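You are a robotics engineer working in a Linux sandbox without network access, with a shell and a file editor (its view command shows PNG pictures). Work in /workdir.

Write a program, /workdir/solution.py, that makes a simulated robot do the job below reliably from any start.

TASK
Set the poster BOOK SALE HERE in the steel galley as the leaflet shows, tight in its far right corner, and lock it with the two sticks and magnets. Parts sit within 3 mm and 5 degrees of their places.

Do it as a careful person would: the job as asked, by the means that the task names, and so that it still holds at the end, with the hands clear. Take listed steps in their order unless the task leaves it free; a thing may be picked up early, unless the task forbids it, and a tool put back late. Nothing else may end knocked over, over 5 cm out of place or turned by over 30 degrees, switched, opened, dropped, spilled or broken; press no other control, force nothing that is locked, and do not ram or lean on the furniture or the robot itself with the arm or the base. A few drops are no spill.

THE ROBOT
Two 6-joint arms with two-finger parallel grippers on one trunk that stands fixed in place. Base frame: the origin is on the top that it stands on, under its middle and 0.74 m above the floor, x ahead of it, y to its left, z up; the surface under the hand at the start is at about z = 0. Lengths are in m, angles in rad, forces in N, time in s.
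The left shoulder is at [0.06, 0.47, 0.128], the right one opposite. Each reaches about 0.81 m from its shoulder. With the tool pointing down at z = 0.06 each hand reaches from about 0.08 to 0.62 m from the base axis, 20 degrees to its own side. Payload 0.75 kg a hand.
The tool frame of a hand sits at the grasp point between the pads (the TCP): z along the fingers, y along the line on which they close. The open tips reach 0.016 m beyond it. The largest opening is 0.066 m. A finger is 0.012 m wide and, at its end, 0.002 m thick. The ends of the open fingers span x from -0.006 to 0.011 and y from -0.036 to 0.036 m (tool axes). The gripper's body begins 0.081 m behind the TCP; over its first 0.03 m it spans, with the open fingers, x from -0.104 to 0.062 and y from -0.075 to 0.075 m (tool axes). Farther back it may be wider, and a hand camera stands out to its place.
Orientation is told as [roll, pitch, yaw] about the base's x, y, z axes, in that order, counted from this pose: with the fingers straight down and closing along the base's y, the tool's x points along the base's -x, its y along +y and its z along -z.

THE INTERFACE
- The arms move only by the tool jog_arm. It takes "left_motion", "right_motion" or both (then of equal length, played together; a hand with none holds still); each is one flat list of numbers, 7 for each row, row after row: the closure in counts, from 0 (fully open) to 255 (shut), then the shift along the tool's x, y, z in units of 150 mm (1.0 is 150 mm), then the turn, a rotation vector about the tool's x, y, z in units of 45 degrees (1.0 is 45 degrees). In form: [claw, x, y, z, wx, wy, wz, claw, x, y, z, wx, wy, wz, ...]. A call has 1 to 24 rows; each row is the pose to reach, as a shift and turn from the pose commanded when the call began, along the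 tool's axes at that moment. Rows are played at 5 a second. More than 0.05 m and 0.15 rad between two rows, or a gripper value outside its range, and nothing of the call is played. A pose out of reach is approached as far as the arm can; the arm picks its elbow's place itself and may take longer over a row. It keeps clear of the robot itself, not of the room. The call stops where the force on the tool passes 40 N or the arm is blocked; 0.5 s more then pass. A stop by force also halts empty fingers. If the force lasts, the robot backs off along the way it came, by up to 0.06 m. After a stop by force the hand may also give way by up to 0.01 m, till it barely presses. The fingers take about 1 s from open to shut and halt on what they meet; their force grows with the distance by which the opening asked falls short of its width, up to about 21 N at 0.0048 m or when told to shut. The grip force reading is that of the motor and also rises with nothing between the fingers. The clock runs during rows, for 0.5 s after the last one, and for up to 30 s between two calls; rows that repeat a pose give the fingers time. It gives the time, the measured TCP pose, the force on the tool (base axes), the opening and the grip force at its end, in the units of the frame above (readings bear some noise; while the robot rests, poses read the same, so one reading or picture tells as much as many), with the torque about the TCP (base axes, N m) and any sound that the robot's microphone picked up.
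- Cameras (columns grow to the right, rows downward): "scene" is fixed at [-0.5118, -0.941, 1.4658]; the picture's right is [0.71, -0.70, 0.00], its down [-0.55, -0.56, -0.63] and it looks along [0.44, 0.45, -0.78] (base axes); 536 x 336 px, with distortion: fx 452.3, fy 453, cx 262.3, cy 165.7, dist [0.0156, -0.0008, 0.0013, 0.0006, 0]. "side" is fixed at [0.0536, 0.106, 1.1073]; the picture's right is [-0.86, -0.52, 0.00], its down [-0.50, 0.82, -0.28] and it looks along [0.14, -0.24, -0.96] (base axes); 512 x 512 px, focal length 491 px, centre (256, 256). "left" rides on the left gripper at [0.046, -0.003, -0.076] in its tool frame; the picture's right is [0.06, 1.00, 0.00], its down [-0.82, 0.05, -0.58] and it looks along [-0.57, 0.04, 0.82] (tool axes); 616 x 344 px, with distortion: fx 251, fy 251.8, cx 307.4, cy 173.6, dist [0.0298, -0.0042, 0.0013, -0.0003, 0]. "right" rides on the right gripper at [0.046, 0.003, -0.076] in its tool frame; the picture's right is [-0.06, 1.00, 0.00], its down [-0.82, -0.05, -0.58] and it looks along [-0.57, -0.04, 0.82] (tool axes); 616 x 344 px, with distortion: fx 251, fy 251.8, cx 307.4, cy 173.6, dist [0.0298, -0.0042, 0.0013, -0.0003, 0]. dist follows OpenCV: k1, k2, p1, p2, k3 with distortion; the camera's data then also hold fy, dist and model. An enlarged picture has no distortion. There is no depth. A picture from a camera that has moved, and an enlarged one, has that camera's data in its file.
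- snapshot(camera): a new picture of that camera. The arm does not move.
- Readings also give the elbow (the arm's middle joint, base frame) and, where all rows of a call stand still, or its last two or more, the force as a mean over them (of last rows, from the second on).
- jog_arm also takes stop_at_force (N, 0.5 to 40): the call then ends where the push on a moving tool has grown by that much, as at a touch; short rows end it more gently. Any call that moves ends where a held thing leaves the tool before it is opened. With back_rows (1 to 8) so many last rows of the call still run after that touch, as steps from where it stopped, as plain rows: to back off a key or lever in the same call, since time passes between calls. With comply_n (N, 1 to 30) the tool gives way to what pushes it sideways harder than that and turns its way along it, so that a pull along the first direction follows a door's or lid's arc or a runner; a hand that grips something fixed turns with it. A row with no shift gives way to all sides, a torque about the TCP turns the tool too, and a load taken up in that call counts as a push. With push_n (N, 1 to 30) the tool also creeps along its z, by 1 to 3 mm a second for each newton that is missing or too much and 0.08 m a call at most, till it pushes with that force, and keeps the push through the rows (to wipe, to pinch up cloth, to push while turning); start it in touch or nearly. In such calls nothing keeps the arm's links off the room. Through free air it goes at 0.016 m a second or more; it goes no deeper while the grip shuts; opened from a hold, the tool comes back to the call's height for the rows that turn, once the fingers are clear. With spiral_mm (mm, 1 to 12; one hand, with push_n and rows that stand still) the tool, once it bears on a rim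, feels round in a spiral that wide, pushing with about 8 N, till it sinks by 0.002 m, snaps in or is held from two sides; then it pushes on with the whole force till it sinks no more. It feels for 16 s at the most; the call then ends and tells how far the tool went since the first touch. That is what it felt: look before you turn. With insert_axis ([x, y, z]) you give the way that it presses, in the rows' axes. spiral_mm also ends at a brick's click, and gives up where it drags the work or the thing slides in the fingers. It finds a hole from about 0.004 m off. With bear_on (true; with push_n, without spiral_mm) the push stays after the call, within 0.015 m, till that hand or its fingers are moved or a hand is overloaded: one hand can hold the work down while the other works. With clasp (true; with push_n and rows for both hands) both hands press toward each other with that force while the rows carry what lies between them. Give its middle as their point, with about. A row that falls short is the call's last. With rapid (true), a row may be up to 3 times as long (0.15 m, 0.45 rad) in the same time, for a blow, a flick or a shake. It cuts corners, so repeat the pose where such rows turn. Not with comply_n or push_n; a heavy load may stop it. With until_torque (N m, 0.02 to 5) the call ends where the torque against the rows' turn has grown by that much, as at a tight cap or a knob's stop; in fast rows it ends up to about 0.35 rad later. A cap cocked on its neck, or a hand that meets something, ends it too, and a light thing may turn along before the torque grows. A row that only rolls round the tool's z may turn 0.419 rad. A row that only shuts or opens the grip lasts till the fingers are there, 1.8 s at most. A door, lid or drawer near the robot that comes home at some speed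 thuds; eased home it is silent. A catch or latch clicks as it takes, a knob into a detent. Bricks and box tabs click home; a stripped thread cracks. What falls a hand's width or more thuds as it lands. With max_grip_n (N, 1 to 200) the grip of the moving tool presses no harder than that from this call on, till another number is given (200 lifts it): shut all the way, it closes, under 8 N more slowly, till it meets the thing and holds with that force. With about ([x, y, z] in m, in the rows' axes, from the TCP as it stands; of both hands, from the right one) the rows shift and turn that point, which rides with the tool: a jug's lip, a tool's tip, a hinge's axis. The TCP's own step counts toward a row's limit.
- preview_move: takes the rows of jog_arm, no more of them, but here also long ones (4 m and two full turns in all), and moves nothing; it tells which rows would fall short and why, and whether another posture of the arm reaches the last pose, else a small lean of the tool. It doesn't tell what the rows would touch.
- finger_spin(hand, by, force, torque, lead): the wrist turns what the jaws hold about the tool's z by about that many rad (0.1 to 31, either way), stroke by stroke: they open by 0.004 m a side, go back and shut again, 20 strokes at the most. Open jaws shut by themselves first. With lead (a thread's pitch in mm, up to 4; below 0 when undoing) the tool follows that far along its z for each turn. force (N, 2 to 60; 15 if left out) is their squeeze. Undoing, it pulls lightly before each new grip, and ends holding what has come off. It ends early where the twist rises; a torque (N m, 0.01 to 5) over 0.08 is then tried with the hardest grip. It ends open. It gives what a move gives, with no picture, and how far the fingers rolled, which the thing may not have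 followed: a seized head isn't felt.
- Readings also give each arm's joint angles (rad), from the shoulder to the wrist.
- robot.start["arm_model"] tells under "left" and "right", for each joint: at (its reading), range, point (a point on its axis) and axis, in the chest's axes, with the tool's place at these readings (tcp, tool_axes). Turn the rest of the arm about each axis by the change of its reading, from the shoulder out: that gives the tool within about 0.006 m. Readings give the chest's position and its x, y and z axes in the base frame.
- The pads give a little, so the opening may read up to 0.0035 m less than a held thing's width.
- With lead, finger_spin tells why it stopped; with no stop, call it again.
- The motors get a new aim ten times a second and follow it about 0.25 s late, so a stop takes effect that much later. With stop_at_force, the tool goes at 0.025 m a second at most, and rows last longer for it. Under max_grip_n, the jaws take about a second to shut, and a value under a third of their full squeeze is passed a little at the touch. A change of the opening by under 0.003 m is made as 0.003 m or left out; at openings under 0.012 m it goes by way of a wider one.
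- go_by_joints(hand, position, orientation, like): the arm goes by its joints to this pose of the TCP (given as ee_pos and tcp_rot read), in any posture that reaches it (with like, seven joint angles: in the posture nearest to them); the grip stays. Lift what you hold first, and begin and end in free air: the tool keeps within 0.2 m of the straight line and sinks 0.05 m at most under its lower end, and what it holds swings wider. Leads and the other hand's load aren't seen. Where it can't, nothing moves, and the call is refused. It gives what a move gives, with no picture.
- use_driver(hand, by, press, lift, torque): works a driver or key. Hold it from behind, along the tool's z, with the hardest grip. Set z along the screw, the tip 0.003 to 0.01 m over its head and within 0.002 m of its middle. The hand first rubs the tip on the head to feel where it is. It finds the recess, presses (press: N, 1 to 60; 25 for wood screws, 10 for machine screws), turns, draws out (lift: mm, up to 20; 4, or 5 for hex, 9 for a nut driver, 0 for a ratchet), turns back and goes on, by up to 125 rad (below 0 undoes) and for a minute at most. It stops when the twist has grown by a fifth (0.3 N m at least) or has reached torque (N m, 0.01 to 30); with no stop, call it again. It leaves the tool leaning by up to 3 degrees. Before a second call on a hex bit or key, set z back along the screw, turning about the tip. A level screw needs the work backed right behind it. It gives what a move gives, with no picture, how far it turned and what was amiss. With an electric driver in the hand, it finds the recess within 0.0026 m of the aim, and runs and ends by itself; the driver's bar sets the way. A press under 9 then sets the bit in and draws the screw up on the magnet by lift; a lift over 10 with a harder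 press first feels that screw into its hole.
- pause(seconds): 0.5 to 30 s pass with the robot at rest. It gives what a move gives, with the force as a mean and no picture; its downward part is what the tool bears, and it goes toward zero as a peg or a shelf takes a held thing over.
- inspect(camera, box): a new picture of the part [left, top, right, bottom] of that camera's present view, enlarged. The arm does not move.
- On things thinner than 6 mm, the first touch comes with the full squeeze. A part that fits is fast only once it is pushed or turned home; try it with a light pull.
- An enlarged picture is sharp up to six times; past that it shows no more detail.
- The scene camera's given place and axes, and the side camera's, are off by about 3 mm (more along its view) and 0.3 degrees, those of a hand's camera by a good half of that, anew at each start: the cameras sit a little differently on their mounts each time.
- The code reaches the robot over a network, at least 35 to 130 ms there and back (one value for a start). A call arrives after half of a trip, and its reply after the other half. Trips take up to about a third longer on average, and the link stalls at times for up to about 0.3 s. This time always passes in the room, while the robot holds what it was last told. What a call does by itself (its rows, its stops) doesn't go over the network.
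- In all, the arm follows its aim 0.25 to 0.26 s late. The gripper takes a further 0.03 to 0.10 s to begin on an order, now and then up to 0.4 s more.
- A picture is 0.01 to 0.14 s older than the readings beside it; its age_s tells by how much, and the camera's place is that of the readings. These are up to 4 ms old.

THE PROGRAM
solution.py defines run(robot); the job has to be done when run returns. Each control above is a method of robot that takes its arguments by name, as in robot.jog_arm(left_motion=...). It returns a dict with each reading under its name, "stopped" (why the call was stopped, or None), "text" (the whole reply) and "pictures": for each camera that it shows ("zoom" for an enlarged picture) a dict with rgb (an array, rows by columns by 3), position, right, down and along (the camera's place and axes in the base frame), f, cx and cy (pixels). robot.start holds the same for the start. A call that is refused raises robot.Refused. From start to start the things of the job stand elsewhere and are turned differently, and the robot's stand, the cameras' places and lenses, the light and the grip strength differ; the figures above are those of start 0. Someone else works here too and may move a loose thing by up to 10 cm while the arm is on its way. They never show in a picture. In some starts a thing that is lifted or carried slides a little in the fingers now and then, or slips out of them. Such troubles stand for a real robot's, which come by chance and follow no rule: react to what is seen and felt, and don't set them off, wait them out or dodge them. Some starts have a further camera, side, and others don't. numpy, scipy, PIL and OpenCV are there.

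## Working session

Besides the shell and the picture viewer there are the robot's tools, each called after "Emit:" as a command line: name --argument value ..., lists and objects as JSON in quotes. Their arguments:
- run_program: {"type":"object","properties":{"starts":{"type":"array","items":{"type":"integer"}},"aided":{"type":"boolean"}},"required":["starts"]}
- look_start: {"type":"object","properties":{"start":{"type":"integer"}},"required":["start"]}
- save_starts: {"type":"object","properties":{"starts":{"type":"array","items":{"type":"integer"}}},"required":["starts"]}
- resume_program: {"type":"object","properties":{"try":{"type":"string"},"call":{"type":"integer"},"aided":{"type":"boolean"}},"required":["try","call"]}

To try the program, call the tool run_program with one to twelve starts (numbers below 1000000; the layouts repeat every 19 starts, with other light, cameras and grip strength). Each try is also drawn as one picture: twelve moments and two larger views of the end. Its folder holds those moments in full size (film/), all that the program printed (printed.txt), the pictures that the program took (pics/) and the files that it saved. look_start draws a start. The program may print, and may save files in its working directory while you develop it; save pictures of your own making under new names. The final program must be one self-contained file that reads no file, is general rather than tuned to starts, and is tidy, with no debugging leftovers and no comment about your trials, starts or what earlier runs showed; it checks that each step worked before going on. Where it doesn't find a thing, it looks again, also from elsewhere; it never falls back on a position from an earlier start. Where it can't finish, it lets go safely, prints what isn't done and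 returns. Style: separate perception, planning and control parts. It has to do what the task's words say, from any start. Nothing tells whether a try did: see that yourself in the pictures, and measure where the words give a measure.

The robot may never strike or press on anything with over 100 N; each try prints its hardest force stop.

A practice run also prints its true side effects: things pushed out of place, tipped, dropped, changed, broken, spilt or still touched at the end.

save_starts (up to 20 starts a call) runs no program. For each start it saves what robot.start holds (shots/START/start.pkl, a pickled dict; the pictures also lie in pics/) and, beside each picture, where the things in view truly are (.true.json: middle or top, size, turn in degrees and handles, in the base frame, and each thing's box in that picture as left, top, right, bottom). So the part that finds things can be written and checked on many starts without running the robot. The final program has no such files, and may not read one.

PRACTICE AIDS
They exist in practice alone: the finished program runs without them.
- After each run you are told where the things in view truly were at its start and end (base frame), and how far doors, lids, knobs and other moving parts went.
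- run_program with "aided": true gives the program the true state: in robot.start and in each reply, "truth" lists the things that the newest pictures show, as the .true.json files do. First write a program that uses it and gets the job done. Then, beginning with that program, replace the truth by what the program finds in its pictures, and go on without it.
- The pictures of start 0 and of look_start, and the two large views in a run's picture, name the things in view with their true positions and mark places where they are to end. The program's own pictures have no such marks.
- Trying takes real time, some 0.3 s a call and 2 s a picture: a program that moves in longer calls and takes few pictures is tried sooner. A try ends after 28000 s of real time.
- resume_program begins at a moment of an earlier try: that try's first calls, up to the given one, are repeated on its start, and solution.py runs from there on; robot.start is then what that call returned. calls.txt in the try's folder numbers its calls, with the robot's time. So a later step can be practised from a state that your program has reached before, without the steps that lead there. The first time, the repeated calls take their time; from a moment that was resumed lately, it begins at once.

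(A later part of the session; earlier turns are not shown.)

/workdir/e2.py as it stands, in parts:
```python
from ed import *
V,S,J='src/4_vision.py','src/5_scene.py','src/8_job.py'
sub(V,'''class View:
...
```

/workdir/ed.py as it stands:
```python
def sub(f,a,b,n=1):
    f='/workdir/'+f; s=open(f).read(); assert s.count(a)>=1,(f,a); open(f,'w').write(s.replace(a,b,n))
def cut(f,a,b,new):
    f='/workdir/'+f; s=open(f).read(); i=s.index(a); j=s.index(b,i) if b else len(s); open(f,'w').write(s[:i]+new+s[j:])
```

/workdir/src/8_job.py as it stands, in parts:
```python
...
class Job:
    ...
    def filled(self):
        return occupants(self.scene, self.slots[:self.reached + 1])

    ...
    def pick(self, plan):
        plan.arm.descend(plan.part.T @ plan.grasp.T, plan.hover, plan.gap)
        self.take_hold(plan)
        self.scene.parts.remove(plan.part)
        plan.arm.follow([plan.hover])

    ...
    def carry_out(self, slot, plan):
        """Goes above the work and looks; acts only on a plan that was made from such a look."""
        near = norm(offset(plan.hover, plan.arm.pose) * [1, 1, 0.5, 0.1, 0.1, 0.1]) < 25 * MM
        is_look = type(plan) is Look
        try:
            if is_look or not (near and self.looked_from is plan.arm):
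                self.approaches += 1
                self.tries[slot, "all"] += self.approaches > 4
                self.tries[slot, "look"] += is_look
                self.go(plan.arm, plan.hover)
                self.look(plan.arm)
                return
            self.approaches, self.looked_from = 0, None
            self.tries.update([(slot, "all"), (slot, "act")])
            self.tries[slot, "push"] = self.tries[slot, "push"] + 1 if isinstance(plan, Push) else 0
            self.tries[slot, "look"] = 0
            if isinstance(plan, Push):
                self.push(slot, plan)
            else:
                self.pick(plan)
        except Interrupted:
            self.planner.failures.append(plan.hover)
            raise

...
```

```bash
cd /workdir && cp -r src old/src_ctx8 && python - <<'E'
from ed import *
sub('src/8_job.py',"""            else:
                self.pick(plan)
        except""","""            else:
                self.done -= {each for each, part in self.filled().items() if part is plan.part}
                self.pick(plan)
        except""")
E
cat src/4_vision.py
```

```text
# ======================================================================================
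# Perception: one picture
# ======================================================================================

def camera_pose(picture):
    axes = np.array([picture["right"], picture["down"], picture["along"]]).T
    return frame(orthonormal(axes), picture["position"])


def classify(rgb):
    """Which pixels have the colour of which material."""
    r, g, b = np.moveaxis((rgb + 3) / (rgb + 3).sum(-1, keepdims=True), -1, 0)
    grey = (np.abs(g - (r + b) / 2) < 0.035) & (r - b < 0.07) & (b - r < 0.09)
    green = (g - r > 0.05) & (g - b > 0.015)
    return {STEEL: grey & ~green, BOARD: green, INK: grey,
            WOOD: (r - b > 0.085) & (r - g < 0.15) & (b > 0.16),
            RED: (r - g > 0.2) & (g - b < 0.035),
            BROWN: (g < 0.326) & (r - g > 0.07) & (r - g < 0.3) & (g - b > 0.025),
            BLUE: b - r > 0.18,
            YELLOW: (b < 0.175) & (r - g < 0.14) & (g - b > 0.18)}


def colour_gains(pictures):
    """The gains of red, green and blue that give the green board its own colour in a camera's pictures."""
    rgb = np.vstack([cv2.resize(picture["rgb"].astype(np.float32), None, fx=0.25, fy=0.25,
                                interpolation=cv2.INTER_AREA).reshape(-1, 3) for picture in pictures]) + 3
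    shares = rgb / rgb.sum(1, keepdims=True)
    green = (norm(shares - CHROMA[BOARD], axis=1) < 0.08) & (shares[:, 1] > 0.365) & (rgb[:, 1] > 50)
    return CHROMA[BOARD] / np.median(shares[green], 0) if green.mean() > 0.02 else np.ones(3)


class View:
    """A hand camera's picture, its pose T, and the part of it that the fingers leave free."""

    def __init__(self, picture, model, gap):
        self.rgb = cv2.GaussianBlur(picture["rgb"] * np.float32(model.gains), (0, 0), 0.7)
        self.focal = np.array([picture["f"], picture.get("fy", picture["f"])])
        self.centre = np.array([picture["cx"], picture["cy"]]) - 0.5
        self.distortion = np.array(picture.get("dist", np.zeros(5)), float)
        self.size = np.array(self.rgb.shape[1::-1])
        self.T = model.mount
        self.free = np.ones(self.rgb.shape[:2], np.uint8)
        for rings in on_both_fingers(FINGER_RINGS, gap):
            for i in range(len(rings) - 1):
                hull = self.outline(rings[i:i + 2].reshape(-1, 3))
                cv2.fillConvexPoly(self.free, hull, 0)
                cv2.polylines(self.free, [hull], True, 0, 6 if i == 0 else 16)

    @property
    def eye(self):
        return self.T[:3, 3]

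    def project(self, points):
        local = (np.asarray(points) - self.eye) @ self.T[:3, :3]
        depth = np.maximum(local[..., 2], 1e-3)
        x, y = np.clip(local[..., 0] / depth, -2.5, 2.5), np.clip(local[..., 1] / depth, -2.5, 2.5)
        k1, k2, p1, p2 = self.distortion[:4]
        r2 = x * x + y * y
        k = 1 + r2 * (k1 + r2 * k2)
        return np.stack([x * k + 2 * p1 * x * y + p2 * (r2 + 2 * x * x),
                         y * k + 2 * p2 * x * y + p1 * (r2 + 2 * y * y)], -1) * self.focal + self.centre

    def on_level(self, pixels, z):
        """Where the rays through these pixels meet the height z."""
        K = np.array([[self.focal[0], 0, self.centre[0]], [0, self.focal[1], self.centre[1]], [0, 0, 1]])
        xy = cv2.undistortPoints(np.asarray(pixels, float).reshape(-1, 1, 2), K, self.distortion).reshape(-1, 2)
        rays = np.c_[xy, np.ones(len(xy))] @ self.T[:3, :3].T
        return self.eye + rays * (z - self.eye[2]) / np.minimum(rays[:, 2:], -1e-3)

    def sample(self, pixels):
        pixels = pixels.astype(np.float32)
        return cv2.remap(self.rgb, pixels[..., 0], pixels[..., 1], cv2.INTER_LINEAR)

    def sees(self, pixels, margin=3):
        inside = ((pixels >= margin) & (pixels < self.size - 1 - margin)).all(-1)
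        index = np.where(inside[..., None], pixels + 0.5, 0).astype(int)
        return inside & (self.free[index[..., 1], index[..., 0]] > 0)

    def pixels_per_mm(self, point):
        return self.focal[0] * MM / norm(point - self.eye)

    def outline(self, points):
        return cv2.convexHull(self.project(points).round().astype(np.int32))

    def silhouette(self, bodies):
        mask = np.zeros_like(self.free)
        for body in bodies:
            for corners in body.corners().reshape(-1, 8, 3):
                if ((corners - self.eye) @ self.T[:3, 2]).min() > 0.02:
                    cv2.fillConvexPoly(mask, self.outline(corners), 1)
        return mask

    def share_seen(self, body, others=()):
        """How much of the body's upper half lies in the picture, hidden neither by the fingers nor by others."""
        points = apply(body.T, body.shape.edges[::5, 0])
        points = points[points[:, 2] > points[:, 2].min() + 0.4 * np.ptp(points[:, 2])]
        seen = self.sees(self.project(points))
        reach = 1 - 3 * MM / norm(points - self.eye, axis=1)
        return np.mean(seen & (cast_rays(self.eye, points, others)[0] > reach)) if seen.any() else 0.0

    def sharpness(self, point):
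        """Pixels per mm on a level surface, in its most foreshortened direction."""
        return self.pixels_per_mm(point) * max(unit(self.eye - point)[2], 0.05)

    def colour_share(self, body, others):
        """How much of what should show of the body has the colour that it should."""
        points = apply(body.T, body.shape.core)
        pixels = self.project(points)
        far, material, _ = cast_rays(self.eye, points, [body])
        seen = self.sees(pixels) & (far < cast_rays(self.eye, points, others)[0]) & (material != STEEL)
        colours = classify(self.sample(pixels[None])[0])
        return sum((colours[each] & seen & (material == each)).sum() for each in colours) / max(seen.sum(), 1)

    def from_above(self, z, cell, region=(-0.04, 0.64, -0.68, 0.68)):
        """The picture laid out on the height z: points, their colours, and which of them are seen."""
        x, y = np.meshgrid(np.arange(*region[:2], cell), np.arange(*region[2:], cell), indexing="ij")
        points = np.stack([x, y, np.full_like(x, z)], -1)
        pixels, rays = self.project(points), unit(points - self.eye)
        seen = self.sees(pixels, 1) & (rays @ self.T[:3, 2] > 0.2) & (rays[..., 2] < -0.5)
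        return points, self.sample(pixels), seen


def cast_rays(eye, points, bodies):
    """The first box on each ray: how far it is (1 at the point), its material, and the z of its face's normal."""
    rays = (points - eye).astype(np.float32)
    far, material, up = np.full(len(rays), 9.0), np.full(len(rays), TABLE), np.ones(len(rays))
    for body in bodies:
        R = body.T[:3, :3]
        origin, local = (eye - body.centre) @ R, (rays @ R.astype(np.float32)).T
        inverse = 1 / np.where(np.abs(local) < 1e-9, 1e-9, local)
        for (low, high), colour in body.shape.faces:
            a, b = (low - origin)[:, None] * inverse, (high - origin)[:, None] * inverse
            entries = np.minimum(a, b)
            entry = entries.max(0)
            hit = np.flatnonzero((entry < np.maximum(a, b).min(0)) & (entry < far) & (entry > 0))
            axis = entries[:, hit].argmax(0)
            far[hit], material[hit] = entry[hit], colour
            up[hit] = -np.sign(inverse[axis, hit]) * R[2, axis]
        for rise in np.array([3, 2, 1, 0.1]) * MM if body.shape.letter else ():
            entry = (body.shape.boxes[0, 1, 2] + rise - origin[2]) * inverse[2]
            hit = (entry < far) & (entry > 0) & body.shape.inked(origin[:2, None] + entry * local[:2])
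            far[hit], material[hit] = entry[hit], INK
    return far, material, up


def clearance(part, others):
    """How far the part could sink till it met something; below zero if it lies too deep."""
    points = apply(part.T, part.shape.core)
    far = cast_rays(part.centre + 4 * EZ, points, others)[0]
    return min(4 * (far.min() - 1), points[:, 2].min()) - SKIN


def expected_edges(view, bodies, others):
    """The bodies' edge samples that should show, with the material and facing inside and outside of each."""
    columns = []
    for i, body in enumerate(bodies):
        edges = body.shape.edges @ body.T[:3, :3].T
        edges[:, 0] += body.centre
        facing = np.einsum("nij,nj->ni", edges[:, 2:], unit(view.eye - edges[:, 0]))
        rim = (facing[:, 0] > 0) != (facing[:, 1] > 0)
        k = np.where(body.shape.is_ink, rim, facing.max(1) > 0.03) & view.sees(view.project(edges[:, 0]))
        columns.append((np.full(k.sum(), i), edges[k], rim[k], body.shape.is_ink[k]))
    owner, edges, rim, ink = (np.concatenate(column) for column in zip(*columns))
    points = edges[:, 0]
    outward = unit(np.cross(points - view.eye, edges[:, 1]))
    outward *= np.where((outward * (edges[:, 2] + edges[:, 3])).sum(1) < 0, -1, 1)[:, None]
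    distance = norm(points - view.eye, axis=1)
    step = np.clip(1.8 * distance / view.focal[0], 0.5 * MM, 1.5 * MM)
    beside = np.vstack([points - step[:, None] * outward, points + step[:, None] * outward])
    far, material, up = (a.reshape(2, -1) for a in cast_rays(view.eye, beside, [*bodies, *others]))
    depth = (far - 1) * distance
    own = np.array([body.shape.material for body in bodies])[owner]
    flush = (material[0] == material[1]) & (np.abs(up[0] - up[1]) < 0.5) & (np.abs(depth[0] - depth[1]) < 5 * MM)
    k = (depth.max(0) > -2 * step - MM) & (material[0] == np.where(ink, INK, own))
    k &= np.where((material == INK).any(0), (material == WOOD).any(0), True)
    k &= ~(flush & (rim | (up[0] > 0.5)))
    points, pixels = points[k], view.project(points[k])
    along = unit(view.project(points + 1e-4 * edges[k, 1]) - pixels)
    across = np.c_[-along[:, 1], along[:, 0]]
    across *= np.sign((across * (view.project(points + 1e-4 * outward[k]) - pixels)).sum(1))[:, None]
    lengthwise = np.array([body.T[:3, 0] for body in bodies])[owner[k]]
    return SimpleNamespace(owner=owner[k], points=points, pixels=pixels, along=along, across=across,
                           material=material[:, k], up=up[:, k], is_end=np.abs((lengthwise * edges[k, 1]).sum(1)) < 0.5)


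def match_edges(view, edges, reach):
    """For each expected edge, the four likeliest steps of colour across it: their distances and weights."""
    steps = np.arange(-int(reach) - 3, int(reach) + 4)
    line = edges.pixels[:, None] + steps[None, :, None] * edges.across[:, None]
    rgb = np.mean([view.sample(line + side * edges.along[:, None]) for side in (-1.3, 0, 1.3)], 0) + 4
    seen = view.sees(line, 1)
    light = rgb.sum(2)
    chroma = rgb / light[..., None]
    inner, outer = CHROMA[edges.material]
    change = chroma[:, 4:] - chroma[:, :-4]
    toward = (change * unit(outer - inner)[:, None]).sum(2)
    by_colour = np.clip(toward / (0.35 * norm(outer - inner, axis=1)[:, None] + 0.004), 0, 1)
    by_colour *= toward > 0.6 * norm(change, axis=2)

    # Where both sides have much the same colour, the brightness tells: tops are brighter than sides, and ink is dark.
    same, ink, up = edges.material[0] == edges.material[1], edges.material == INK, edges.up
    plain = same | np.isin(edges.material, (WOOD, TABLE)).all(0)
    sign = np.where(np.abs(up[0] - up[1]) > 0.5, np.sign(up[1] - up[0]), -1 * (same & (up[0] > 0.5)))
    sign = np.where(ink.any(0), 1.0 * ink[0] - ink[1], sign * (same | ~plain) * (edges.material[0] != RED))[:, None]
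    brighter = (light[:, 4:] - light[:, :-4]) / (light[:, 4:] + light[:, :-4])
    brighter = np.where(sign == 0, np.abs(brighter), sign * brighter)
    stray = np.maximum(norm(chroma[:, 4:] - outer[:, None], axis=2) * ~ink[1, :, None],
                       norm(chroma[:, :-4] - inner[:, None], axis=2) * ~ink[0, :, None])
    allowed = 0.05 + 0.35 * norm(np.where(ink[0, :, None], outer, inner) - 1 / 3, axis=1)[:, None]
    by_light = np.clip(brighter / np.where(plain, 0.06, 0.15)[:, None], 0, 1) * np.clip(2 - 1.3 * stray / allowed, 0, 1)
    by_light *= (plain | np.isin(edges.material, (WOOD, INK, BROWN)).all(0))[:, None]
    by_colour *= ~(plain | ink.any(0))[:, None]

    fitting = np.maximum(by_light, by_colour) * (seen[:, :-4] & seen[:, 4:])
    slope = norm(rgb[:, 3:-1] - rgb[:, 1:-3], axis=2)
    before, here, after = slope[:, :-2], slope[:, 1:-1], slope[:, 2:]
    weight = ((here >= before) & (here > after)) * fitting[:, 1:-1] * here / (here + 10)
    fraction = np.clip(0.5 * (before - after) / np.minimum(before - 2 * here + after, -1e-6), -1, 1)
    best = np.argsort(-weight, axis=1)[:, :4]
    return (np.take_along_axis(steps[3:-3] + fraction, best, 1), np.take_along_axis(weight, best, 1),
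            np.where(plain, 0.5, 1.0))


def fit(view, bodies, others, reaches, prior=None, means=None):
    """Moves the camera and the bodies onto the picture's edges, searching so many pixels far in turn.

    prior is the joint covariance of the camera's and the bodies' poses about their means; without
    it the camera stays. Gives the joint covariance after the fit, and for each body how many edge
    samples show, what share of them was found, and how many of those lie at its ends.
    """
    things = [view, *bodies]
    means = means or [thing.T for thing in things]
    if prior is None:
        prior = block_diag(1e-14 * np.eye(6), *[body.cov for body in bodies])
    information = stiffness = np.linalg.inv(prior)
    count = found = ends = np.zeros(len(bodies))
    for reach in reaches:
        edges = expected_edges(view, bodies, others)
        if len(edges.owner) == 0:
            break
        distances, weights, trust = match_edges(view, edges, reach)
        slope = np.stack([((view.project(edges.points + 1e-5 * axis) - edges.pixels) * edges.across).sum(1) / 1e-5
                          for axis in np.eye(3)], 1)
        J = np.zeros((len(slope), len(prior)))
        J[:, :6] = -np.c_[slope, np.cross(edges.points - view.eye, slope)]
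        for i, body in enumerate(bodies):
            k = edges.owner == i
            J[k, 6 * i + 6:6 * i + 12] = np.c_[slope[k], np.cross(edges.points[k] - body.centre, slope[k])]
        pull = stiffness @ np.concatenate([offset(thing.T, mean) for thing, mean in zip(things, means)])
        change = np.zeros(len(prior))
        for width in np.geomspace(max(reach / 2, 0.8), max(reach / 8, 0.6), 6):
            likely = weights * np.exp(-0.5 * ((distances - (J @ change)[:, None]) / width) ** 2)
            total = likely.sum(1)
            weight = trust * total / (total + 0.1) / (1 + 0.25 * width ** 2)
            information = stiffness + (J.T * weight) @ J
            aim = (likely * distances).sum(1) / np.maximum(total, 1e-9)
            change = np.linalg.solve(information, J.T @ (weight * aim) - pull)
        for thing, part in zip(things, change.reshape(-1, 6)):
            thing.T = moved(thing.T, part)
        hit = (np.minimum(2 * weights, 1) * np.exp(-0.5 * (distances - (J @ change)[:, None]) ** 2)).max(1)
        count, found, ends = (np.bincount(edges.owner, trust * w, len(bodies)) for w in (1, hit, hit * edges.is_end))
< truncated lines 264-265 >
...6, len(cov), 6)],
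                           count=count, score=found / np.maximum(count, 1e-9), ends=ends)


def measure_mount(views):
    """The shift of the camera in the tool frame that puts the open fingers' outlines where they show."""
    back = np.arange(2, 28, 2.0)[:, None]
    outer, inner = np.array([0.196, 0.458, -1]), np.array([-0.344, 0.092, -1])
    points = np.vstack([[7.36, 5.27, 16] + back * outer, [-1.68, 0, 16] + back * inner]) * MM
    directions = np.repeat([outer, inner], len(back), 0)
    is_outer = np.tile(np.arange(len(points)) < len(back), 2)
    steps, shifts = np.arange(-14, 14.1, 0.25), []
    for view, gap in views:
        at = np.vstack(on_both_fingers(points, gap))
        pixels = view.project(at)
        along = unit(view.project(np.vstack(on_both_fingers(points + 1e-4 * directions, gap))) - pixels)
        across = np.c_[-along[:, 1], along[:, 0]]
        across *= np.where(is_outer, -np.sign(across[:, 1]), -np.sign(across[:, 0] * at[:, 1]))[:, None]
        light = view.sample(pixels[:, None] + steps[None, :, None] * across[:, None]).sum(2)
        rise = np.maximum(light[:, 4:] - light[:, :-4], 0)
        contrast = rise / (light[:, 4:] + light[:, :-4] + 30)
        near = rise ** 2 * (np.abs(np.arange(rise.shape[1]) - contrast.argmax(1)[:, None]) <= 8)
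        distance = near @ steps[2:-2] / np.maximum(near.sum(1), 1e-9)
        J = np.stack([((view.project(at - 1e-5 * axis) - pixels) * across).sum(1) / 1e-5 for axis in np.eye(3)], 1)
        weight = clear = 1.0 * (contrast.max(1) > 0.1)
        for _ in range(10):
            shift = np.linalg.solve((J.T * weight) @ J + 1e4 * np.eye(3), J.T @ (weight * distance))
            weight = clear / (1 + ((distance - J @ shift) / 0.5) ** 2)
        shifts.append(shift)
    return np.median(shifts, 0)


def find_galley(views):
    """The rough pose of the grey tray on the green board, and how well it fits there."""
    cell, evidence = 4 * MM, 0.0
    for view in views:
        points, rgb, seen = view.from_above(FLOOR_Z + 4 * MM, cell)
        colours = classify(rgb)
        evidence = evidence + seen * (1.0 * colours[STEEL] - colours[BOARD])
    evidence = np.clip(evidence, -1, 1).astype(np.float32)
    grid = np.stack(np.meshgrid(*[np.arange(-42, 43) * cell] * 2, indexing="ij"), -1)
    half = np.array([DEPTH + WALL, WIDTH + 2 * WALL]) * MM / 2
    best = (-np.inf, None)
    for yaw in np.arange(-21, 22, 3) * DEG:
        outside = (np.abs(grid @ expm(yaw * EZ)[:2, :2]) - half).max(-1)
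        pattern = np.where(outside < 0, 1.0, -2.0 * (outside < 24 * MM)).astype(np.float32)
        match = cv2.GaussianBlur(cv2.filter2D(evidence, -1, pattern, borderType=cv2.BORDER_CONSTANT), (0, 0), 1)
        i, j = np.unravel_index(match.argmax(), match.shape)
        if match[i, j] > best[0]:
            corner = frame(p=[half[0] - WALL * MM, WALL * MM - half[1], 0])
            best = (match[i, j], planar([*points[i, j, :2], FLOOR_Z], yaw) @ corner)
    return best[1], best[0] / np.abs(pattern).sum()


class LetterReader:
    """Reads a block's letter by correlation with every letter at every turn."""

    CELL, HALF, TURNS = 1.5, 17, 36

    def __init__(self):
        face = [np.array([(-14.5, -20.5), (14.5, -20.5), (14.5, 20.5), (-14.5, 20.5)])]
        self.turns = np.arange(self.TURNS) * 2 * np.pi / self.TURNS
        self.faces = np.array([self._paint(face, turn).ravel() for turn in self.turns])
        letters = -np.array([[cv2.GaussianBlur(self._paint(glyph_rings(letter), turn), (0, 0), 0.7).ravel()
                              for letter in GLYPHS] for turn in self.turns])
        faces = self.faces[:, None]
        letters -= (letters * faces).sum(2, keepdims=True) / faces.sum(2, keepdims=True)
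        self.letters = letters * faces / np.sqrt((letters ** 2 * faces).sum(2, keepdims=True))

    def _paint(self, rings, turn):
        return paint([ring @ expm(turn * EZ)[:2, :2].T for ring in rings], self.CELL, self.HALF)

    def read(self, view, block, slack):
        """(correlation, letter, pose), best first, for a block whose face lies within slack cells of this one's."""
        ticks = np.arange(-self.HALF - slack, self.HALF + slack + 1) * self.CELL * MM
        x, y = np.meshgrid(ticks, ticks)
        pixels = view.project(apply(block, np.stack([x, y, np.full_like(x, 10 * MM)], -1)))
        seen = view.sees(pixels, 1)
        if seen.sum() < 100:
            return []
        woodiness = view.sample(pixels) @ WOODINESS
        woodiness = np.where(seen, woodiness - woodiness[seen].mean(), 0)
        side = 2 * self.HALF + 1
        windows = np.lib.stride_tricks.sliding_window_view(woodiness, (side, side)).reshape(-1, side * side)
        area = self.faces.sum(1)
        energy = windows ** 2 @ self.faces.T - (windows @ self.faces.T) ** 2 / area + 40 * area
        match = (windows @ self.letters.reshape(-1, side * side).T).reshape(len(windows), self.TURNS, -1)
        match /= np.sqrt(energy)[..., None]
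        readings = []
        for i, letter in enumerate(GLYPHS):
            best = match[..., i].max(0).argmax()
            for turn in (best, (best + self.TURNS // 2) % self.TURNS):
                window = match[:, turn, i].argmax()
                row, column = np.array(divmod(window, 2 * slack + 1)) - slack
                pose = block @ planar(np.array([column, row, 0]) * self.CELL * MM, self.turns[turn])
                readings.append((match[window, turn, i], letter, pose))
        return sorted(readings, key=lambda reading: -reading[0])

    def correlation(self, view, block):
        return max((match for match, letter, pose in self.read(view, block.T, 0)
                    if letter == block.kind and pose[:3, 0] @ block.T[:3, 0] > 0.99), default=0.0)


READER = LetterReader()


def fit_alone(view, body, others, within=4):
    """Fits one body, searching so many mm far, and notes its score; tells how much was found of its ends."""
    scale = view.pixels_per_mm(body.centre)
    result = fit(view, [body], others, (3 + within * scale, 2 + within * scale / 2, 3))
    body.cov, body.score = result.covs[0], result.score[0]
    return result.ends[0]


def find_blocks(view, known, others):
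    """The blocks with their letter up that are not among the known bodies."""
    points, rgb, seen = view.from_above(27 * MM, 2 * MM)
    colours, woodiness = classify(rgb), rgb @ WOODINESS
    dark = woodiness < 0.7 * cv2.morphologyEx(woodiness, cv2.MORPH_CLOSE, np.ones((5, 5), np.uint8))
    ink, wood = ((mask & seen).astype(np.uint8)
                 for mask in (colours[INK] | (colours[WOOD] & dark), colours[WOOD] & ~dark))
    ink &= 1 - cv2.morphologyEx(ink, cv2.MORPH_OPEN, np.ones((9, 9), np.uint8))
    disc = cv2.getStructuringElement(cv2.MORPH_ELLIPSE, (19, 19)).astype(np.float32)
    ink, wood = (cv2.filter2D(mask.astype(np.float32), -1, disc / disc.sum()) for mask in (ink, wood))
    blocky = np.minimum(ink, 1.5 * wood) + 0.3 * np.minimum(ink + wood, 1) * (ink > 0.1)
    blocky = cv2.GaussianBlur(blocky, (0, 0), 2)
    peaks = (blocky == cv2.dilate(blocky, np.ones((11, 11)))) & (blocky > 0.33) & seen
    found = []
    for point in points[peaks][np.argsort(-blocky[peaks])]:
        if any(body.shape.letter and norm((body.centre - point)[:2]) < 0.022 for body in known + found):
            continue
        block = identify_block(view, point - 10 * MM * EZ, known + others + found)
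        if block:
            found.append(block)
    return found


def identify_block(view, point, others):
    readings = READER.read(view, frame(p=point), 7)
    if not readings or readings[0][0] < 0.35:
        return None
    if readings[0][0] < 0.72:
        face = apply(readings[0][2], 10 * MM * EZ)
        for azimuth in np.arange(6) * np.pi / 3:
            R = expm(0.35 * np.array([np.cos(azimuth), np.sin(azimuth), 0]))
            readings += READER.read(view, frame(R, face - 10 * MM * R[:, 2]), 3)[:4]
        readings.sort(key=lambda reading: -reading[0])
    best, merit = None, 1.25
    for match, letter, pose in readings[:4]:
        if match < max(0.5, readings[0][0] - 0.12):
            break
        block = Body(letter, pose, spread(8, 10, 12, 8))
        fit_alone(view, block, others)
        match = READER.correlation(view, block)
        whole = view.share_seen(block, others) > 0.8 and view.colour_share(block, others) > 0.5
        if whole and min(match, block.score) > 0.55 and match + block.score > merit:
            best, merit = block, match + block.score
    return best


def slide_to_ends(view, body, others, within):
    """Slides a bar along itself to where its colour is; tells whether it had to."""
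    half, up = body.shape.size[0] / 2, np.abs(body.T[2, :3]).argmax()
    top = body.centre + body.T[:3, up] * np.sign(body.T[2, up]) * body.shape.size[up] / 2
    run = np.arange(-half - within, half + within, MM)
    points = top + run[:, None] * body.T[:3, 0]
    pixels = view.project(points)
    seen = view.sees(pixels, 1) & (cast_rays(view.eye, points, others)[0] > 0.98)
    seen &= (np.abs(run) < half) | (cast_rays(view.eye, points, [body])[0] > 8)
    weight = np.minimum(norm(np.gradient(pixels, axis=0), axis=1), 2)
    evidence = seen * weight * (2.0 * classify(view.sample(pixels[None])[0])[body.shape.material] - 1)
    covered = np.convolve(evidence, np.ones(round(2 * half / MM)), "valid")
    shifts = (np.arange(len(covered)) - len(covered) // 2) * MM
    best = (covered - 50 * np.abs(shifts)).argmax()
    if covered[best] < covered[len(covered) // 2] + 6:
        return False
    along = np.r_[body.T[:3, 0], 0, 0, 0]
    body.T, body.cov = shifted(body.T, shifts[best] * along[:3]), body.cov + np.outer(along, along) * (4 * MM) ** 2
    return True


def find_coloured(view, known, others):
    """The strips, sticks and magnets that are not among the known bodies."""
    colours, found = classify(view.rgb), []
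    unexplained = view.free & (1 - cv2.dilate(view.silhouette(known), np.ones((7, 7), np.uint8)))
    for kind in ("side stick", "foot stick", "strip", "magnet"):
        coloured = colours[SHAPES[kind].material] & (view.free > 0)
        mask = cv2.morphologyEx(coloured & unexplained, cv2.MORPH_OPEN, np.ones((3, 3), np.uint8))
        for points in patches(view, mask, kind):
            body = identify_patch(view, kind, points, coloured, known + others + found)
            if body and not any(other.kind == kind and overlap(other, body) for other in found):
                found.append(body)
    return found


def find_tumbled(view, letter, known, board):
    """Blocks, sought where edges show on what should be bare ground; one that shows no letter is taken for this."""
    columns, rows = np.meshgrid(np.arange(1, view.size[0], 3), np.arange(1, view.size[1], 3))
    ground = view.on_level(np.c_[columns.ravel(), rows.ravel()], 0)
    _, material, up = cast_rays(view.eye, ground, known)
    label = np.where(np.isin(material, (TABLE, BOARD, STEEL)) & (up > 0.5), material + 1, 0)
    near_board = (np.abs(apply(inv(board.T), ground)) < BOARD_SHAPE.size / 2 + 10 * MM)[:, :2].all(1)
    near_robot = (norm(ground[:, None, :2] - COLUMNS[:, :2], axis=2) < COLUMNS[:, 2] + 8 * MM).any(1)
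    label[(norm(ground - view.eye, axis=1) > 0.33) | near_robot | (near_board & (material == TABLE))] = 0
    label = cv2.resize(label.reshape(rows.shape).astype(np.uint8), tuple(view.size), interpolation=cv2.INTER_NEAREST)
    label, square = label * view.free, np.ones((9, 9), np.uint8)
    bare = (cv2.erode(label, square) == cv2.dilate(label, square)) & (label > 0)
    slope = norm(np.gradient(view.rgb, axis=(0, 1)), axis=(0, 3)) / (norm(view.rgb, axis=2) + 40)
    edges = cv2.morphologyEx(((slope > 0.035) & bare).astype(np.uint8), cv2.MORPH_CLOSE, np.ones((13, 13), np.uint8))
    mask = np.zeros_like(edges)
    for contour in cv2.findContours(edges, cv2.RETR_EXTERNAL, cv2.CHAIN_APPROX_SIMPLE)[0]:
        cv2.fillConvexPoly(mask, cv2.convexHull(contour), 1)
    blocks = [identify_block(view, points.mean(0), known) or identify_patch(view, letter, points, mask > 0, known)
              for points in patches(view, mask, letter)]
    return [block for block in blocks if block and view.sharpness(block.centre) > 0.7]


def patches(view, mask, kind):
    """The mask's patches that are about as large as such a part, each as points at its height."""
    count, labels = cv2.connectedComponents(mask)
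    for label in range(1, count):
        pixels = np.argwhere(labels == label)[:, ::-1]
        if len(pixels) >= 60:
            points = view.on_level(pixels[::1 + len(pixels) // 400], 17 * MM)
            scale = view.pixels_per_mm(points.mean(0))
            if scale > 0.45 and 0.3 < len(pixels) * (MM / scale) ** 2 / np.prod(SHAPES[kind].size[:2]) < 8:
                yield points


def overlap(a, b):
    return (np.abs(apply(inv(a.T), b.centre)) < a.shape.size / 2 + [0, 4 * MM, 15 * MM]).all()


def identify_patch(view, kind, points, mask, others):
    """The part of that kind, lying any way, that best explains a patch; a block only with its letter not up."""
    shape, middle = SHAPES[kind], points.mean(0)
    direction = np.linalg.svd(points[:, :2] - middle[:2], full_matrices=False)[2][0]
    if shape.is_bar:
        ups, turns = [EZ, EY], [0]
    elif shape.letter:
        ups, turns = shape.ups[shape.ups[:, 2] < 0.9], np.arange(12) * np.pi / 6
    else:
        ups, turns = shape.ups, np.arange(6) * np.pi / 6
    ticks = np.linspace(-0.6, 0.6, 45) * shape.size.max()
    grid = middle + np.array([(x, y, 0) for x in ticks for y in ticks if np.hypot(x, y) < ticks[-1]])
    grid = grid[view.sees(view.project(grid))]
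    columns, rows = view.project(grid).round().astype(int).T
    marked = mask[rows, columns]

    def drawn(body):
        return ~np.isin(cast_rays(view.eye, grid, [body])[1], (TABLE, STEEL))

    def agreement(body):
        return (drawn(body) & marked).sum() / max((drawn(body) | marked).sum(), 1)

    guesses = []
    for up, turn in itertools.product(ups, turns):
        R = expm((np.arctan2(direction[1], direction[0]) + turn) * EZ) @ turn_toward(up, EZ)
        body = Body(kind, frame(R, middle), spread(8, 6, 6, 10))
        if shape.is_bar:
            slide_to_ends(view, body, others, 50 * MM)
        elif drawn(body).any():
            body.T = shifted(body.T, middle - grid[drawn(body)].mean(0))
        guesses.append(body)
    best, merit = None, 1.1
    for body in sorted(guesses, key=agreement, reverse=True)[:24 if shape.letter else 10]:
        fit_alone(view, body, others, 5)
        total = body.score + agreement(body) + 0.05 * (not body.is_tumbled)
        total -= np.clip(abs(clearance(body, others)) / (40 * MM) - 0.1, 0, 0.2) * (not shape.is_bar)
        if shape.letter:
            total += view.colour_share(body, others) - 1
        if body.score > 0.45 and total > merit and view.share_seen(body, others) > (0.45 if shape.is_bar else 0.8):
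            best, merit = body, total
    return best
```

```bash
cd /workdir && cat src/5_scene.py; cat build.py; cat t12.py
```

```text
# ======================================================================================
# Perception: the scene, from many pictures
# ======================================================================================

@dataclass
class Shot:
    """A hand camera's picture, with the joint readings and the finger gap that go with it."""
    picture: dict
    model: ArmModel
    q: np.ndarray
    gap: float

    def view(self):
        view = View(self.picture, self.model, self.gap)
        view.T = self.model.true_pose(self.q) @ self.model.mount
        return view


class Scene:
    """What is known of the galley, the board, the leaflet and the loose parts."""

    def __init__(self):
        self.galley = self.board = None
        self.leaflet = []
        self.parts = []
        self.lost = []  # parts that have left their places and have not been found again
        self.wanted = None  # the kind of part that is being searched for

    def set_galley(self, T):
        self.galley = Body("galley", T, shape=GALLEY)
        self.board = Body("board", T @ BOARD_FROM_GALLEY, shape=BOARD_SHAPE)

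    def chocks(self):
        return Body("chocks", self.galley.T, shape=CHOCKS)

    def fixtures(self):
        return [self.galley, self.chocks(), self.board]

    def obstacles(self, *but):
        fixed = [self.galley, self.chocks(), *self.leaflet] if self.galley else []
        return fixed + [part for part in self.parts if part not in but]

    def level(self, points, margin=0.0):
        """The height of the ground under points; the board and the galley count margin wider."""
        on_board = (np.abs(apply(inv(self.board.T), points)[..., :2]) < BOARD_SHAPE.size[:2] / 2 + margin).all(-1)
        return np.where(self.in_galley(points, margin), FLOOR_Z, np.where(on_board, BOARD_Z, 0.0))

    def in_galley(self, points, margin=0.0):
        local = apply(inv(self.galley.T), points)[..., :2] - np.array([-DEPTH, WIDTH]) * MM / 2
        return (np.abs(local) < np.array([DEPTH, WIDTH]) * MM / 2 + margin).all(-1)

    def around(self, *but):
        return [part for part in self.parts if part not in but] + self.fixtures()

    def clashes(self, part, others):
        """Whether the part would have to reach into another one or into the galley's wall."""
        points = apply(part.T, part.shape.core)
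        return any(other.distance(points) < -1.5 * MM for other in others
                   if other is self.galley or (other in self.parts and norm(other.centre - part.centre) < 0.15))

    def laid_flat(self, part):
        """The part's pose set square on the ground, if it nearly is so and all on one level; else None."""
        T = part.squared()
        corners = apply(T, part.shape.corners)
        levels = np.r_[self.level(corners, 2 * MM), self.level(corners, -2 * MM)]
        if self.in_galley(part.centre, -3 * MM) and self.in_galley(corners, 3 * MM).all():
            levels = np.array([FLOOR_Z])
        sink = corners[:, 2].min() - levels[0]
        doubt = np.sqrt(np.diag(part.cov))
        lift = np.abs((part.corners() - corners)[:, 2]).max()
        if np.ptp(levels) == 0 and abs(sink) < 2.5 * MM + 2 * doubt[2] and lift < 2.5 * MM + doubt[2]:
            return shifted(T, -sink * EZ)
        return None

    def expectation(self, part):
        """Where a part is expected in a new picture: mean and covariance."""
        flat = self.laid_flat(part)
        if flat is None:
            return part.T, part.cov + spread(1, 1, 1, 1)
        keep, drift = np.array([1, 1, 0, 0, 0, 1]), 0.15 if self.in_galley(part.centre) else 1
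        return flat, part.cov * np.outer(keep, keep) + spread(drift, 0.2, 0.4, drift)

    def disturb(self, points):
        """Notes that the hand has worked at these points, so that the parts about them may have shifted."""
        for part in self.parts:
            distance = norm(part.corners()[:, None] - points, axis=2).min()
            shift = 1.5 if distance < 0.04 else 0.5 * (distance < 0.2)
            part.cov = part.cov + spread(shift, 0, 0, shift)

    def doubt_everything(self):
        for part in self.parts:
            part.cov = part.cov + spread(2, 0, 0, 2)

    def observe(self, view, hints=()):
        """Fits the camera and the parts in its view; drops parts that are gone and adds new ones."""
        shares = {part: view.share_seen(part, self.around(part)) for part in self.parts
                  if view.pixels_per_mm(part.centre) > 0.6}
        shares = {part: share for part, share in shares.items() if share > 0.2}
        for part in self._track(view, shares):
            sharpness = view.sharpness(part.centre)
            if sharpness > min(0.6, 0.9 * part.sharpest) and shares[part] > 0.5:
                self._check(view, part, shares[part])
                part.sharpest = max(part.sharpest, sharpness)
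        self.discover(view, hints)

    def _track(self, view, shares):
        """Fits the camera and the parts together; a part follows the picture as far as that can be trusted."""
        near, fitted = list(shares), []
        expected = [self.expectation(part) for part in near]
        biases = [self._bias(view, part) / shares[part] for part in near]
        for part, (mean, _) in zip(near, expected):
            part.T = mean
        galley, board = (Body(body.kind, body.T, shape=body.shape) for body in (self.galley, self.board))
        prior = block_diag(spread(2, 2, 0.3, 0.3), spread(0.01, 0.01, 0.01, 0.01), spread(1, 0.1, 0.01, 0.2),
                           *[cov + bias for (_, cov), bias in zip(expected, biases)])
        rest = [part for part in self.parts if part not in near] + [self.chocks()]
        result = fit(view, [galley, board, *near], rest, (12, 8, 5, 3), prior)
        for i, (part, (mean, cov), bias) in enumerate(zip(near, expected, biases), 2):
            change, part.score = offset(part.T, mean), result.score[i]
            gain = cov @ np.linalg.inv(cov + bias) * np.clip(4 * part.score - 1.6, 0, 1)
            if part.score > 0.65 and change @ np.linalg.solve(cov + bias, change) > 16:
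                part.cov = result.covs[i] + bias
            else:
                part.T, part.cov = moved(mean, gain @ change), cov - gain @ (cov + bias - result.covs[i]) @ gain.T
            if result.count[i] > 15:
                fitted.append(part)
        return fitted

    @staticmethod
    def _bias(view, part):
        """How far off one picture may put a part; a magnet's rounded fin misleads when it is seen from the side."""
        slant = unit(view.eye - part.centre) @ part.T[:3, 1] * (part.kind == "magnet" and not part.is_tumbled)
        return spread(1, 0.1, 0.1, 1) * 0.2 / view.sharpness(part.centre) ** 3 * (1 + (slant / 0.2) ** 4)

    def _check(self, view, part, share):
        """Makes sure that a part in clear view is where, what and which way up it is thought to be."""
        others, flat = self.around(part), self.laid_flat(part) is not None
        slack = 0.15 * (flat and self.in_galley(part.centre))  # close neighbours blur a part's edges
        if part.score < 0.7 - slack or not flat:
            self._seek(view, part, others)
        legible = part.shape.letter and not part.is_tumbled
        if part.score < 0.5:
            likeness = READER.correlation(view, part) if legible else view.colour_share(part, others) - 0.15
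            likeness *= bool(legible or part.shape.is_bar or slack)
            if part.score < 0.5 - slack and likeness < 0.6 - slack:
                self.lose(part)
        elif part.shape.letter and part.is_tumbled:
            if identify_block(view, part.centre, others):
                self.lose(part)
        elif legible:
            if share > 0.8 and view.sharpness(part.centre) > 0.9:
                self._proofread(view, part)
                if part.kind in ("S", "H") and not self.in_galley(part.centre):
                    self._weigh(view, part, part.T @ planar((0, 0, 0), np.pi), others)
        elif part.shape.is_bar:
            kept, slid = (Body(part.kind, part.T, self.expectation(part)[1]) for _ in range(2))
            if slide_to_ends(view, slid, others, 60 * MM) and not self.clashes(slid, others):
                if fit_alone(view, slid, others, 1) > 1.5 * fit_alone(view, kept, others, 1) + 1.5:
                    part.adopt(slid)
            if part.belief < 2:
                self._weigh(view, part, self._rolled(part), others)

    def _seek(self, view, part, others):
        """Searches farther for the part's pose."""
        free = Body(part.kind, part.T, spread(6, 8, 10, 8))
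        fit_alone(view, free, others, 5)
        starts = [free.T, part.T, self._rolled(part)] if part.shape.is_bar else [free.T]
        best = max((self.rested(view, Body(part.kind, T), others) for T in starts),
                   key=lambda way: self._merit(way, others))
        margin = 0.02 if self.laid_flat(part) is None else 0.2 if self.in_galley(part.centre) else 0.1
        if best.score > 0.55 and self._merit(best, others) > max(self._merit(part, others) + margin, 0.4):
            part.adopt(best)

    def _merit(self, part, others):
        """How likely a fitted pose is: lying flat is the rule, and neither hovering nor sharing room is possible."""
        merit = part.score - 0.5 * self.clashes(part, others)
        if self.laid_flat(part) is not None:
            return merit + 0.1 + 0.05 * (not part.is_tumbled)
        return merit - np.clip(abs(clearance(part, others)) / (20 * MM) - 0.1, 0, 0.3)

    def rested(self, view, part, others):
        """The part slid along its line of sight onto the ground, flat or as it leans, whichever fits better."""
        ray = (part.centre - view.eye) / (view.eye[2] - part.centre[2])
        T = part.squared()
        depth = apply(T, part.shape.corners)[:, 2].min() - self.level(part.centre)
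        flat = Body(part.kind, shifted(T, depth * ray), spread(4, 0.2, 0.4, 4))
        leaning = Body(part.kind, shifted(part.T, clearance(part, others) * ray), spread(4, 1.5, 5, 4))
        for way in (flat, leaning):
            fit_alone(view, way, others, 3)
        return max(flat, leaning, key=lambda way: self._merit(way, others))

    @staticmethod
    def _proofread(view, block):
        match, letter, pose = READER.read(view, block.T, 0)[0]
        if match > max(0.7, READER.correlation(view, block) + 0.08):
            block.kind, block.shape, block.T = letter, SHAPES[letter], pose

    def _rolled(self, bar):
        """A lying bar stood up, or a standing one laid down."""
        T = max((bar.T @ frame(expm(roll * DEG * EX)) for roll in (90, -90)), key=lambda T: T[2, 2])
        corners = apply(T, bar.shape.corners)
        return shifted(T, (self.level(corners) - corners[:, 2]).max() * EZ)

    def _weigh(self, view, part, rival, others):
        """Gathers evidence between the part's pose and a rival one, and keeps the likelier."""
        ways = [Body(part.kind, T, spread(2, 2, 2, 1)) for T in (part.T, rival)]
        for way in ways:
            way.T, way.cov = self.expectation(way)
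            fit_alone(view, way, others, 3 * part.shape.is_bar)
        if not self.clashes(ways[1], others):
            part.belief += (ways[0].score - ways[1].score) * view.pixels_per_mm(part.centre) ** 2
        if part.belief < 0:
            part.adopt(ways[1])
            part.belief = -part.belief

    def lose(self, part):
        if part in self.parts:
            self.parts.remove(part)
        self.lost.append(part)

    def discover(self, view, hints):
        """Adds the parts that show at the hinted poses, where lost parts were, or anywhere else."""
        for hint in [*hints, *self.lost]:
            if view.sharpness(hint.centre) > 0.6 and view.share_seen(hint, self.around()) > 0.5:
                self._admit(view, self.rested(view, hint, self.around()), 0.8)
        found = find_blocks(view, self.parts, self.fixtures())
        for part in found + find_coloured(view, self.parts + found + [self.chocks()], [self.galley, self.board]):
            ways = (part, self.rested(view, part, self.around()))
            part = max(ways, key=lambda way: self._merit(way, self.around()))
            self._admit(view, part, 0.75 if self.in_galley(part.centre) else 0.45)
        letter = next((kind for kind in [part.kind for part in self.lost] + [self.wanted] if kind in GLYPHS), None)
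        for block in find_tumbled(view, letter, self.around(), self.board) if letter else ():
            self._admit(view, self.rested(view, block, self.around()), 0.75)

    def _admit(self, view, part, least):
        printed = any((np.abs(apply(inv(sheet.T), part.centre) - sheet.shape.boxes[0].mean(0))
                       < sheet.shape.size / 2 + [0, 0, 0.1]).all() for sheet in self.leaflet)
        if printed or self.clashes(part, self.around()) or self._merit(part, self.around()) < least:
            return
        part.sharpest = view.sharpness(part.centre)
        self.parts.append(part)
        alike = [other for other in self.lost if other.kind == part.kind]
        if alike:
            self.lost.remove(min(alike, key=lambda other: norm(other.centre - part.centre)))

    def measure_load(self, view, tool, load):
        """Fits the held part, whose pose is told in the tool frame, and hides it from later fits."""
        axes, others, best = block_diag(tool[:3, :3], tool[:3, :3]), self.around(), None
        for shift, turn in ((0, 0), (0, 12), (0, -12), (8, 0), (-8, 0), (0, 25), (0, -25), (0, 40), (0, -40)):
            slip = frame(expm(turn * DEG * EY), FINGERTIP + shift * MM * EX) @ frame(p=-FINGERTIP)
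            doubt = np.r_[np.array([4, 0.7, 2]) * MM, np.array([1, 5 if best else 1.5, 1]) * DEG]
            body = Body(load.kind, tool @ slip @ load.T, axes @ np.diag(doubt ** 2) @ axes.T)
            if body.shape.is_bar:
                slide_to_ends(view, body, others, 20 * MM)
            fit_alone(view, body, others, 3)
            if best is None or body.score > max(best.score + 0.15, 0.65):
                best = body
            if best.score > 0.72:
                break
        load.score = best.score
        if best.score > 0.55:
            load.T = inv(tool) @ best.T
        view.free &= 1 - cv2.dilate(view.silhouette([Body(load.kind, tool @ load.T)]), np.ones((9, 9), np.uint8))

    def find_leaflet(self, views):
        """Notes the stretch of the board's far side behind which paper stands."""
        slope = self.board.T @ frame(expm(LEAFLET_LEAN * EY), (BOARD_SHAPE.size[0] / 2 + LEAFLET_GAP, 0, -BOARD_Z))
        run = np.arange(-0.47, 0.47, 0.01)
        points = apply(slope, [[(0, y, z) for z in (0.02, 0.03, 0.04, 0.05)] for y in run])
        votes = np.zeros(len(run))
        for view in views:
            pixels = view.project(points)
            r, _, b = np.moveaxis(view.sample(pixels), -1, 0)
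            seen = view.sees(pixels) & (np.abs(points[..., 1] - view.eye[1]) < 0.5 * view.eye[2])
            votes += (seen * np.where(r - b < 0.2 * r, 1, -1)).sum(1)
        paper = run[np.convolve(np.sign(votes), np.ones(7), "same") > 2]
        if len(paper):
            box = np.array([(0, paper[0] - 0.03, 0), (0.25, paper[-1] + 0.03, 0.31)]) / MM
            self.leaflet = [Body("leaflet", slope, shape=Shape(TABLE, [box]))]


class Calibration:
    """Kalman filter over the errors of both arms' joint readings and the poses of the galley and the board."""

    PLANAR = np.eye(6)[:, [0, 1, 5]]

    def __init__(self, scene, models):
        self.scene, self.models = scene, models
        joints = np.r_[np.array([1, 1, 1, 2.5, 2.5, 2.5]) * DEG, np.full(6, 0.004)]
        self.cov = np.diag(np.r_[joints, joints, 0.03, 0.03, 0.1, 0.015, 0.015, 0.05] ** 2)
        self.cov[24:, 24:] += np.kron([[0, 1], [1, 1]], self.cov[24:27, 24:27])

    def add(self, shot, reaches, correction=np.eye(4), shifts=((0, 0),)):
        """Learns from a picture, if enough of its edges are found; gives how many are, and how many should be.

        The fit starts from the picture's pose so corrected, and from that pose shifted where it fails.
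        """
        scene, model, q, view = self.scene, shot.model, shot.q, shot.view()
        first, means = 12 * self.models.index(model), [view.T, scene.galley.T, scene.board.T]
        J = model.jacobian(model.true_angles(q), view.eye)
        H = np.zeros((18, 30))
        H[:6, first:first + 12] = np.c_[J, J * (q - model.zero)]
        H[6:, 24:] = block_diag(self.PLANAR, self.PLANAR)
        prior = H @ self.cov @ H.T + block_diag(spread(1, 1, 0.15, 0.15), *[spread(0.02, 0.02, 0.01, 0.01)] * 2)
        best = None
        for x, y in shifts:
            bodies = [Body(body.kind, body.T, shape=body.shape) for body in (scene.galley, scene.board)]
            view.T = shifted(correction @ means[0], (x * MM, y * MM, 0))
            result = fit(view, bodies, [scene.chocks(), *scene.parts], reaches, prior, means)
            result.share = result.count @ result.score / max(result.count.sum(), 40)
            result.change = np.concatenate([offset(thing.T, mean) for thing, mean in zip([view, *bodies], means)])
            best = result if best is None or result.share > best.share else best
            if best.share > 0.72:
                break
        if best.share > 0.58:
            gain = self.cov @ H.T @ np.linalg.inv(prior)
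            change = gain @ best.change
            self.cov = self.cov - gain @ (prior - best.cov) @ gain.T
            for i, each in enumerate(self.models):
                each.errors = each.errors + change[12 * i:12 * i + 12]
            scene.galley.T = moved(scene.galley.T, self.PLANAR @ change[24:27])
            scene.board.T = moved(scene.board.T, self.PLANAR @ change[27:])
        return best.count @ best.score, best.count.sum()


def calibrate(scene, surveys):
    """Learns the arms' errors and the galley's pose from each arm's shots; tells whether the result fits them."""
    models = [shots[0].model for shots in surveys]
    shifts = sorted(itertools.product((0, 16, -16), repeat=2), key=norm)
    for first in (0, 2, 3, 6):
        for model in models:
            model.errors = np.zeros(12)
        calibration, scene.galley = Calibration(scene, models), None
        for shots in surveys:
            for shot in shots[first:] + shots[:first]:
                if shot.model.errors.any():
                    calibration.add(shot, (16, 10, 6, 3, 3), shifts=shifts[:5])
                    continue
                galley, quality = find_galley([shot.view()])
                if quality > 0.3:
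                    if scene.galley is None:
                        scene.set_galley(galley)
                    calibration.add(shot, (24, 16, 10, 6, 3, 3), scene.galley.T @ inv(galley), shifts)
        if all(model.errors.any() for model in models):
            calibration = Calibration(scene, models)
            edges = [np.sum([calibration.add(shot, (6, 4, 3)) for shot in shots], 0) for shots in surveys]
            if all(found > 0.7 * expected for found, expected in edges):
                return True
    return False
import glob,sys,os
src=''.join(open(f).read() for f in sorted(glob.glob('/workdir/src/[0-9]*.py')))
open('/workdir/prog.py','w').write(src)
if len(sys.argv)>1:
    if sys.argv[1]=='final': open('/workdir/solution.py','w').write(src)
    else: open('/workdir/solution.py','w').write(src+'\n\n'+''.join(open('/workdir/dbg/'+a+'.py').read() for a in sys.argv[1:]))
# t12.py run... : replay the looks of a run through the present perception, carrying the scene along where no action lies between
from dv import *
for r in sys.argv[1:]:
    L=load_looks(glob.glob('runs/'+r)[0]); t=time.time(); print('==',r); sl=leaflet_steps()
    for n,l in L.items():
        sc,shot,load=restore(l); before={p:p.T for p in sc.parts}; T0=load and load.T; v=shot.view()
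        if load: sc.measure_load(v,shot.model.true_pose(shot.q),load)
        sc.observe(v); out=[]
        out+=['GONE '+desc(p) for p in before if p not in sc.parts]+['NEW '+desc(p) for p in sc.parts if p not in before]
        out+=['MOVED %s %s'%(desc(p),(offset(p.T,T)*[1e3,1e3,1e3,57,57,57]).round()) for p,T in before.items() if p in sc.parts and norm(offset(p.T,T)*[1,1,1,.03,.03,.03])>(0.003 if sc.in_galley(p.centre) else 0.007)]
        if load and (load.score<0.75 or norm(offset(load.T,T0)*[1,1,1,.05,.05,.05])>0.004 or load.kind=='magnet'): out.append('LOAD %s %s s%.2f'%(load.kind,(offset(load.T,T0)*[1e3,1e3,1e3,57,57,57]).round(1),load.score))
        if out: print(n,*out)
```

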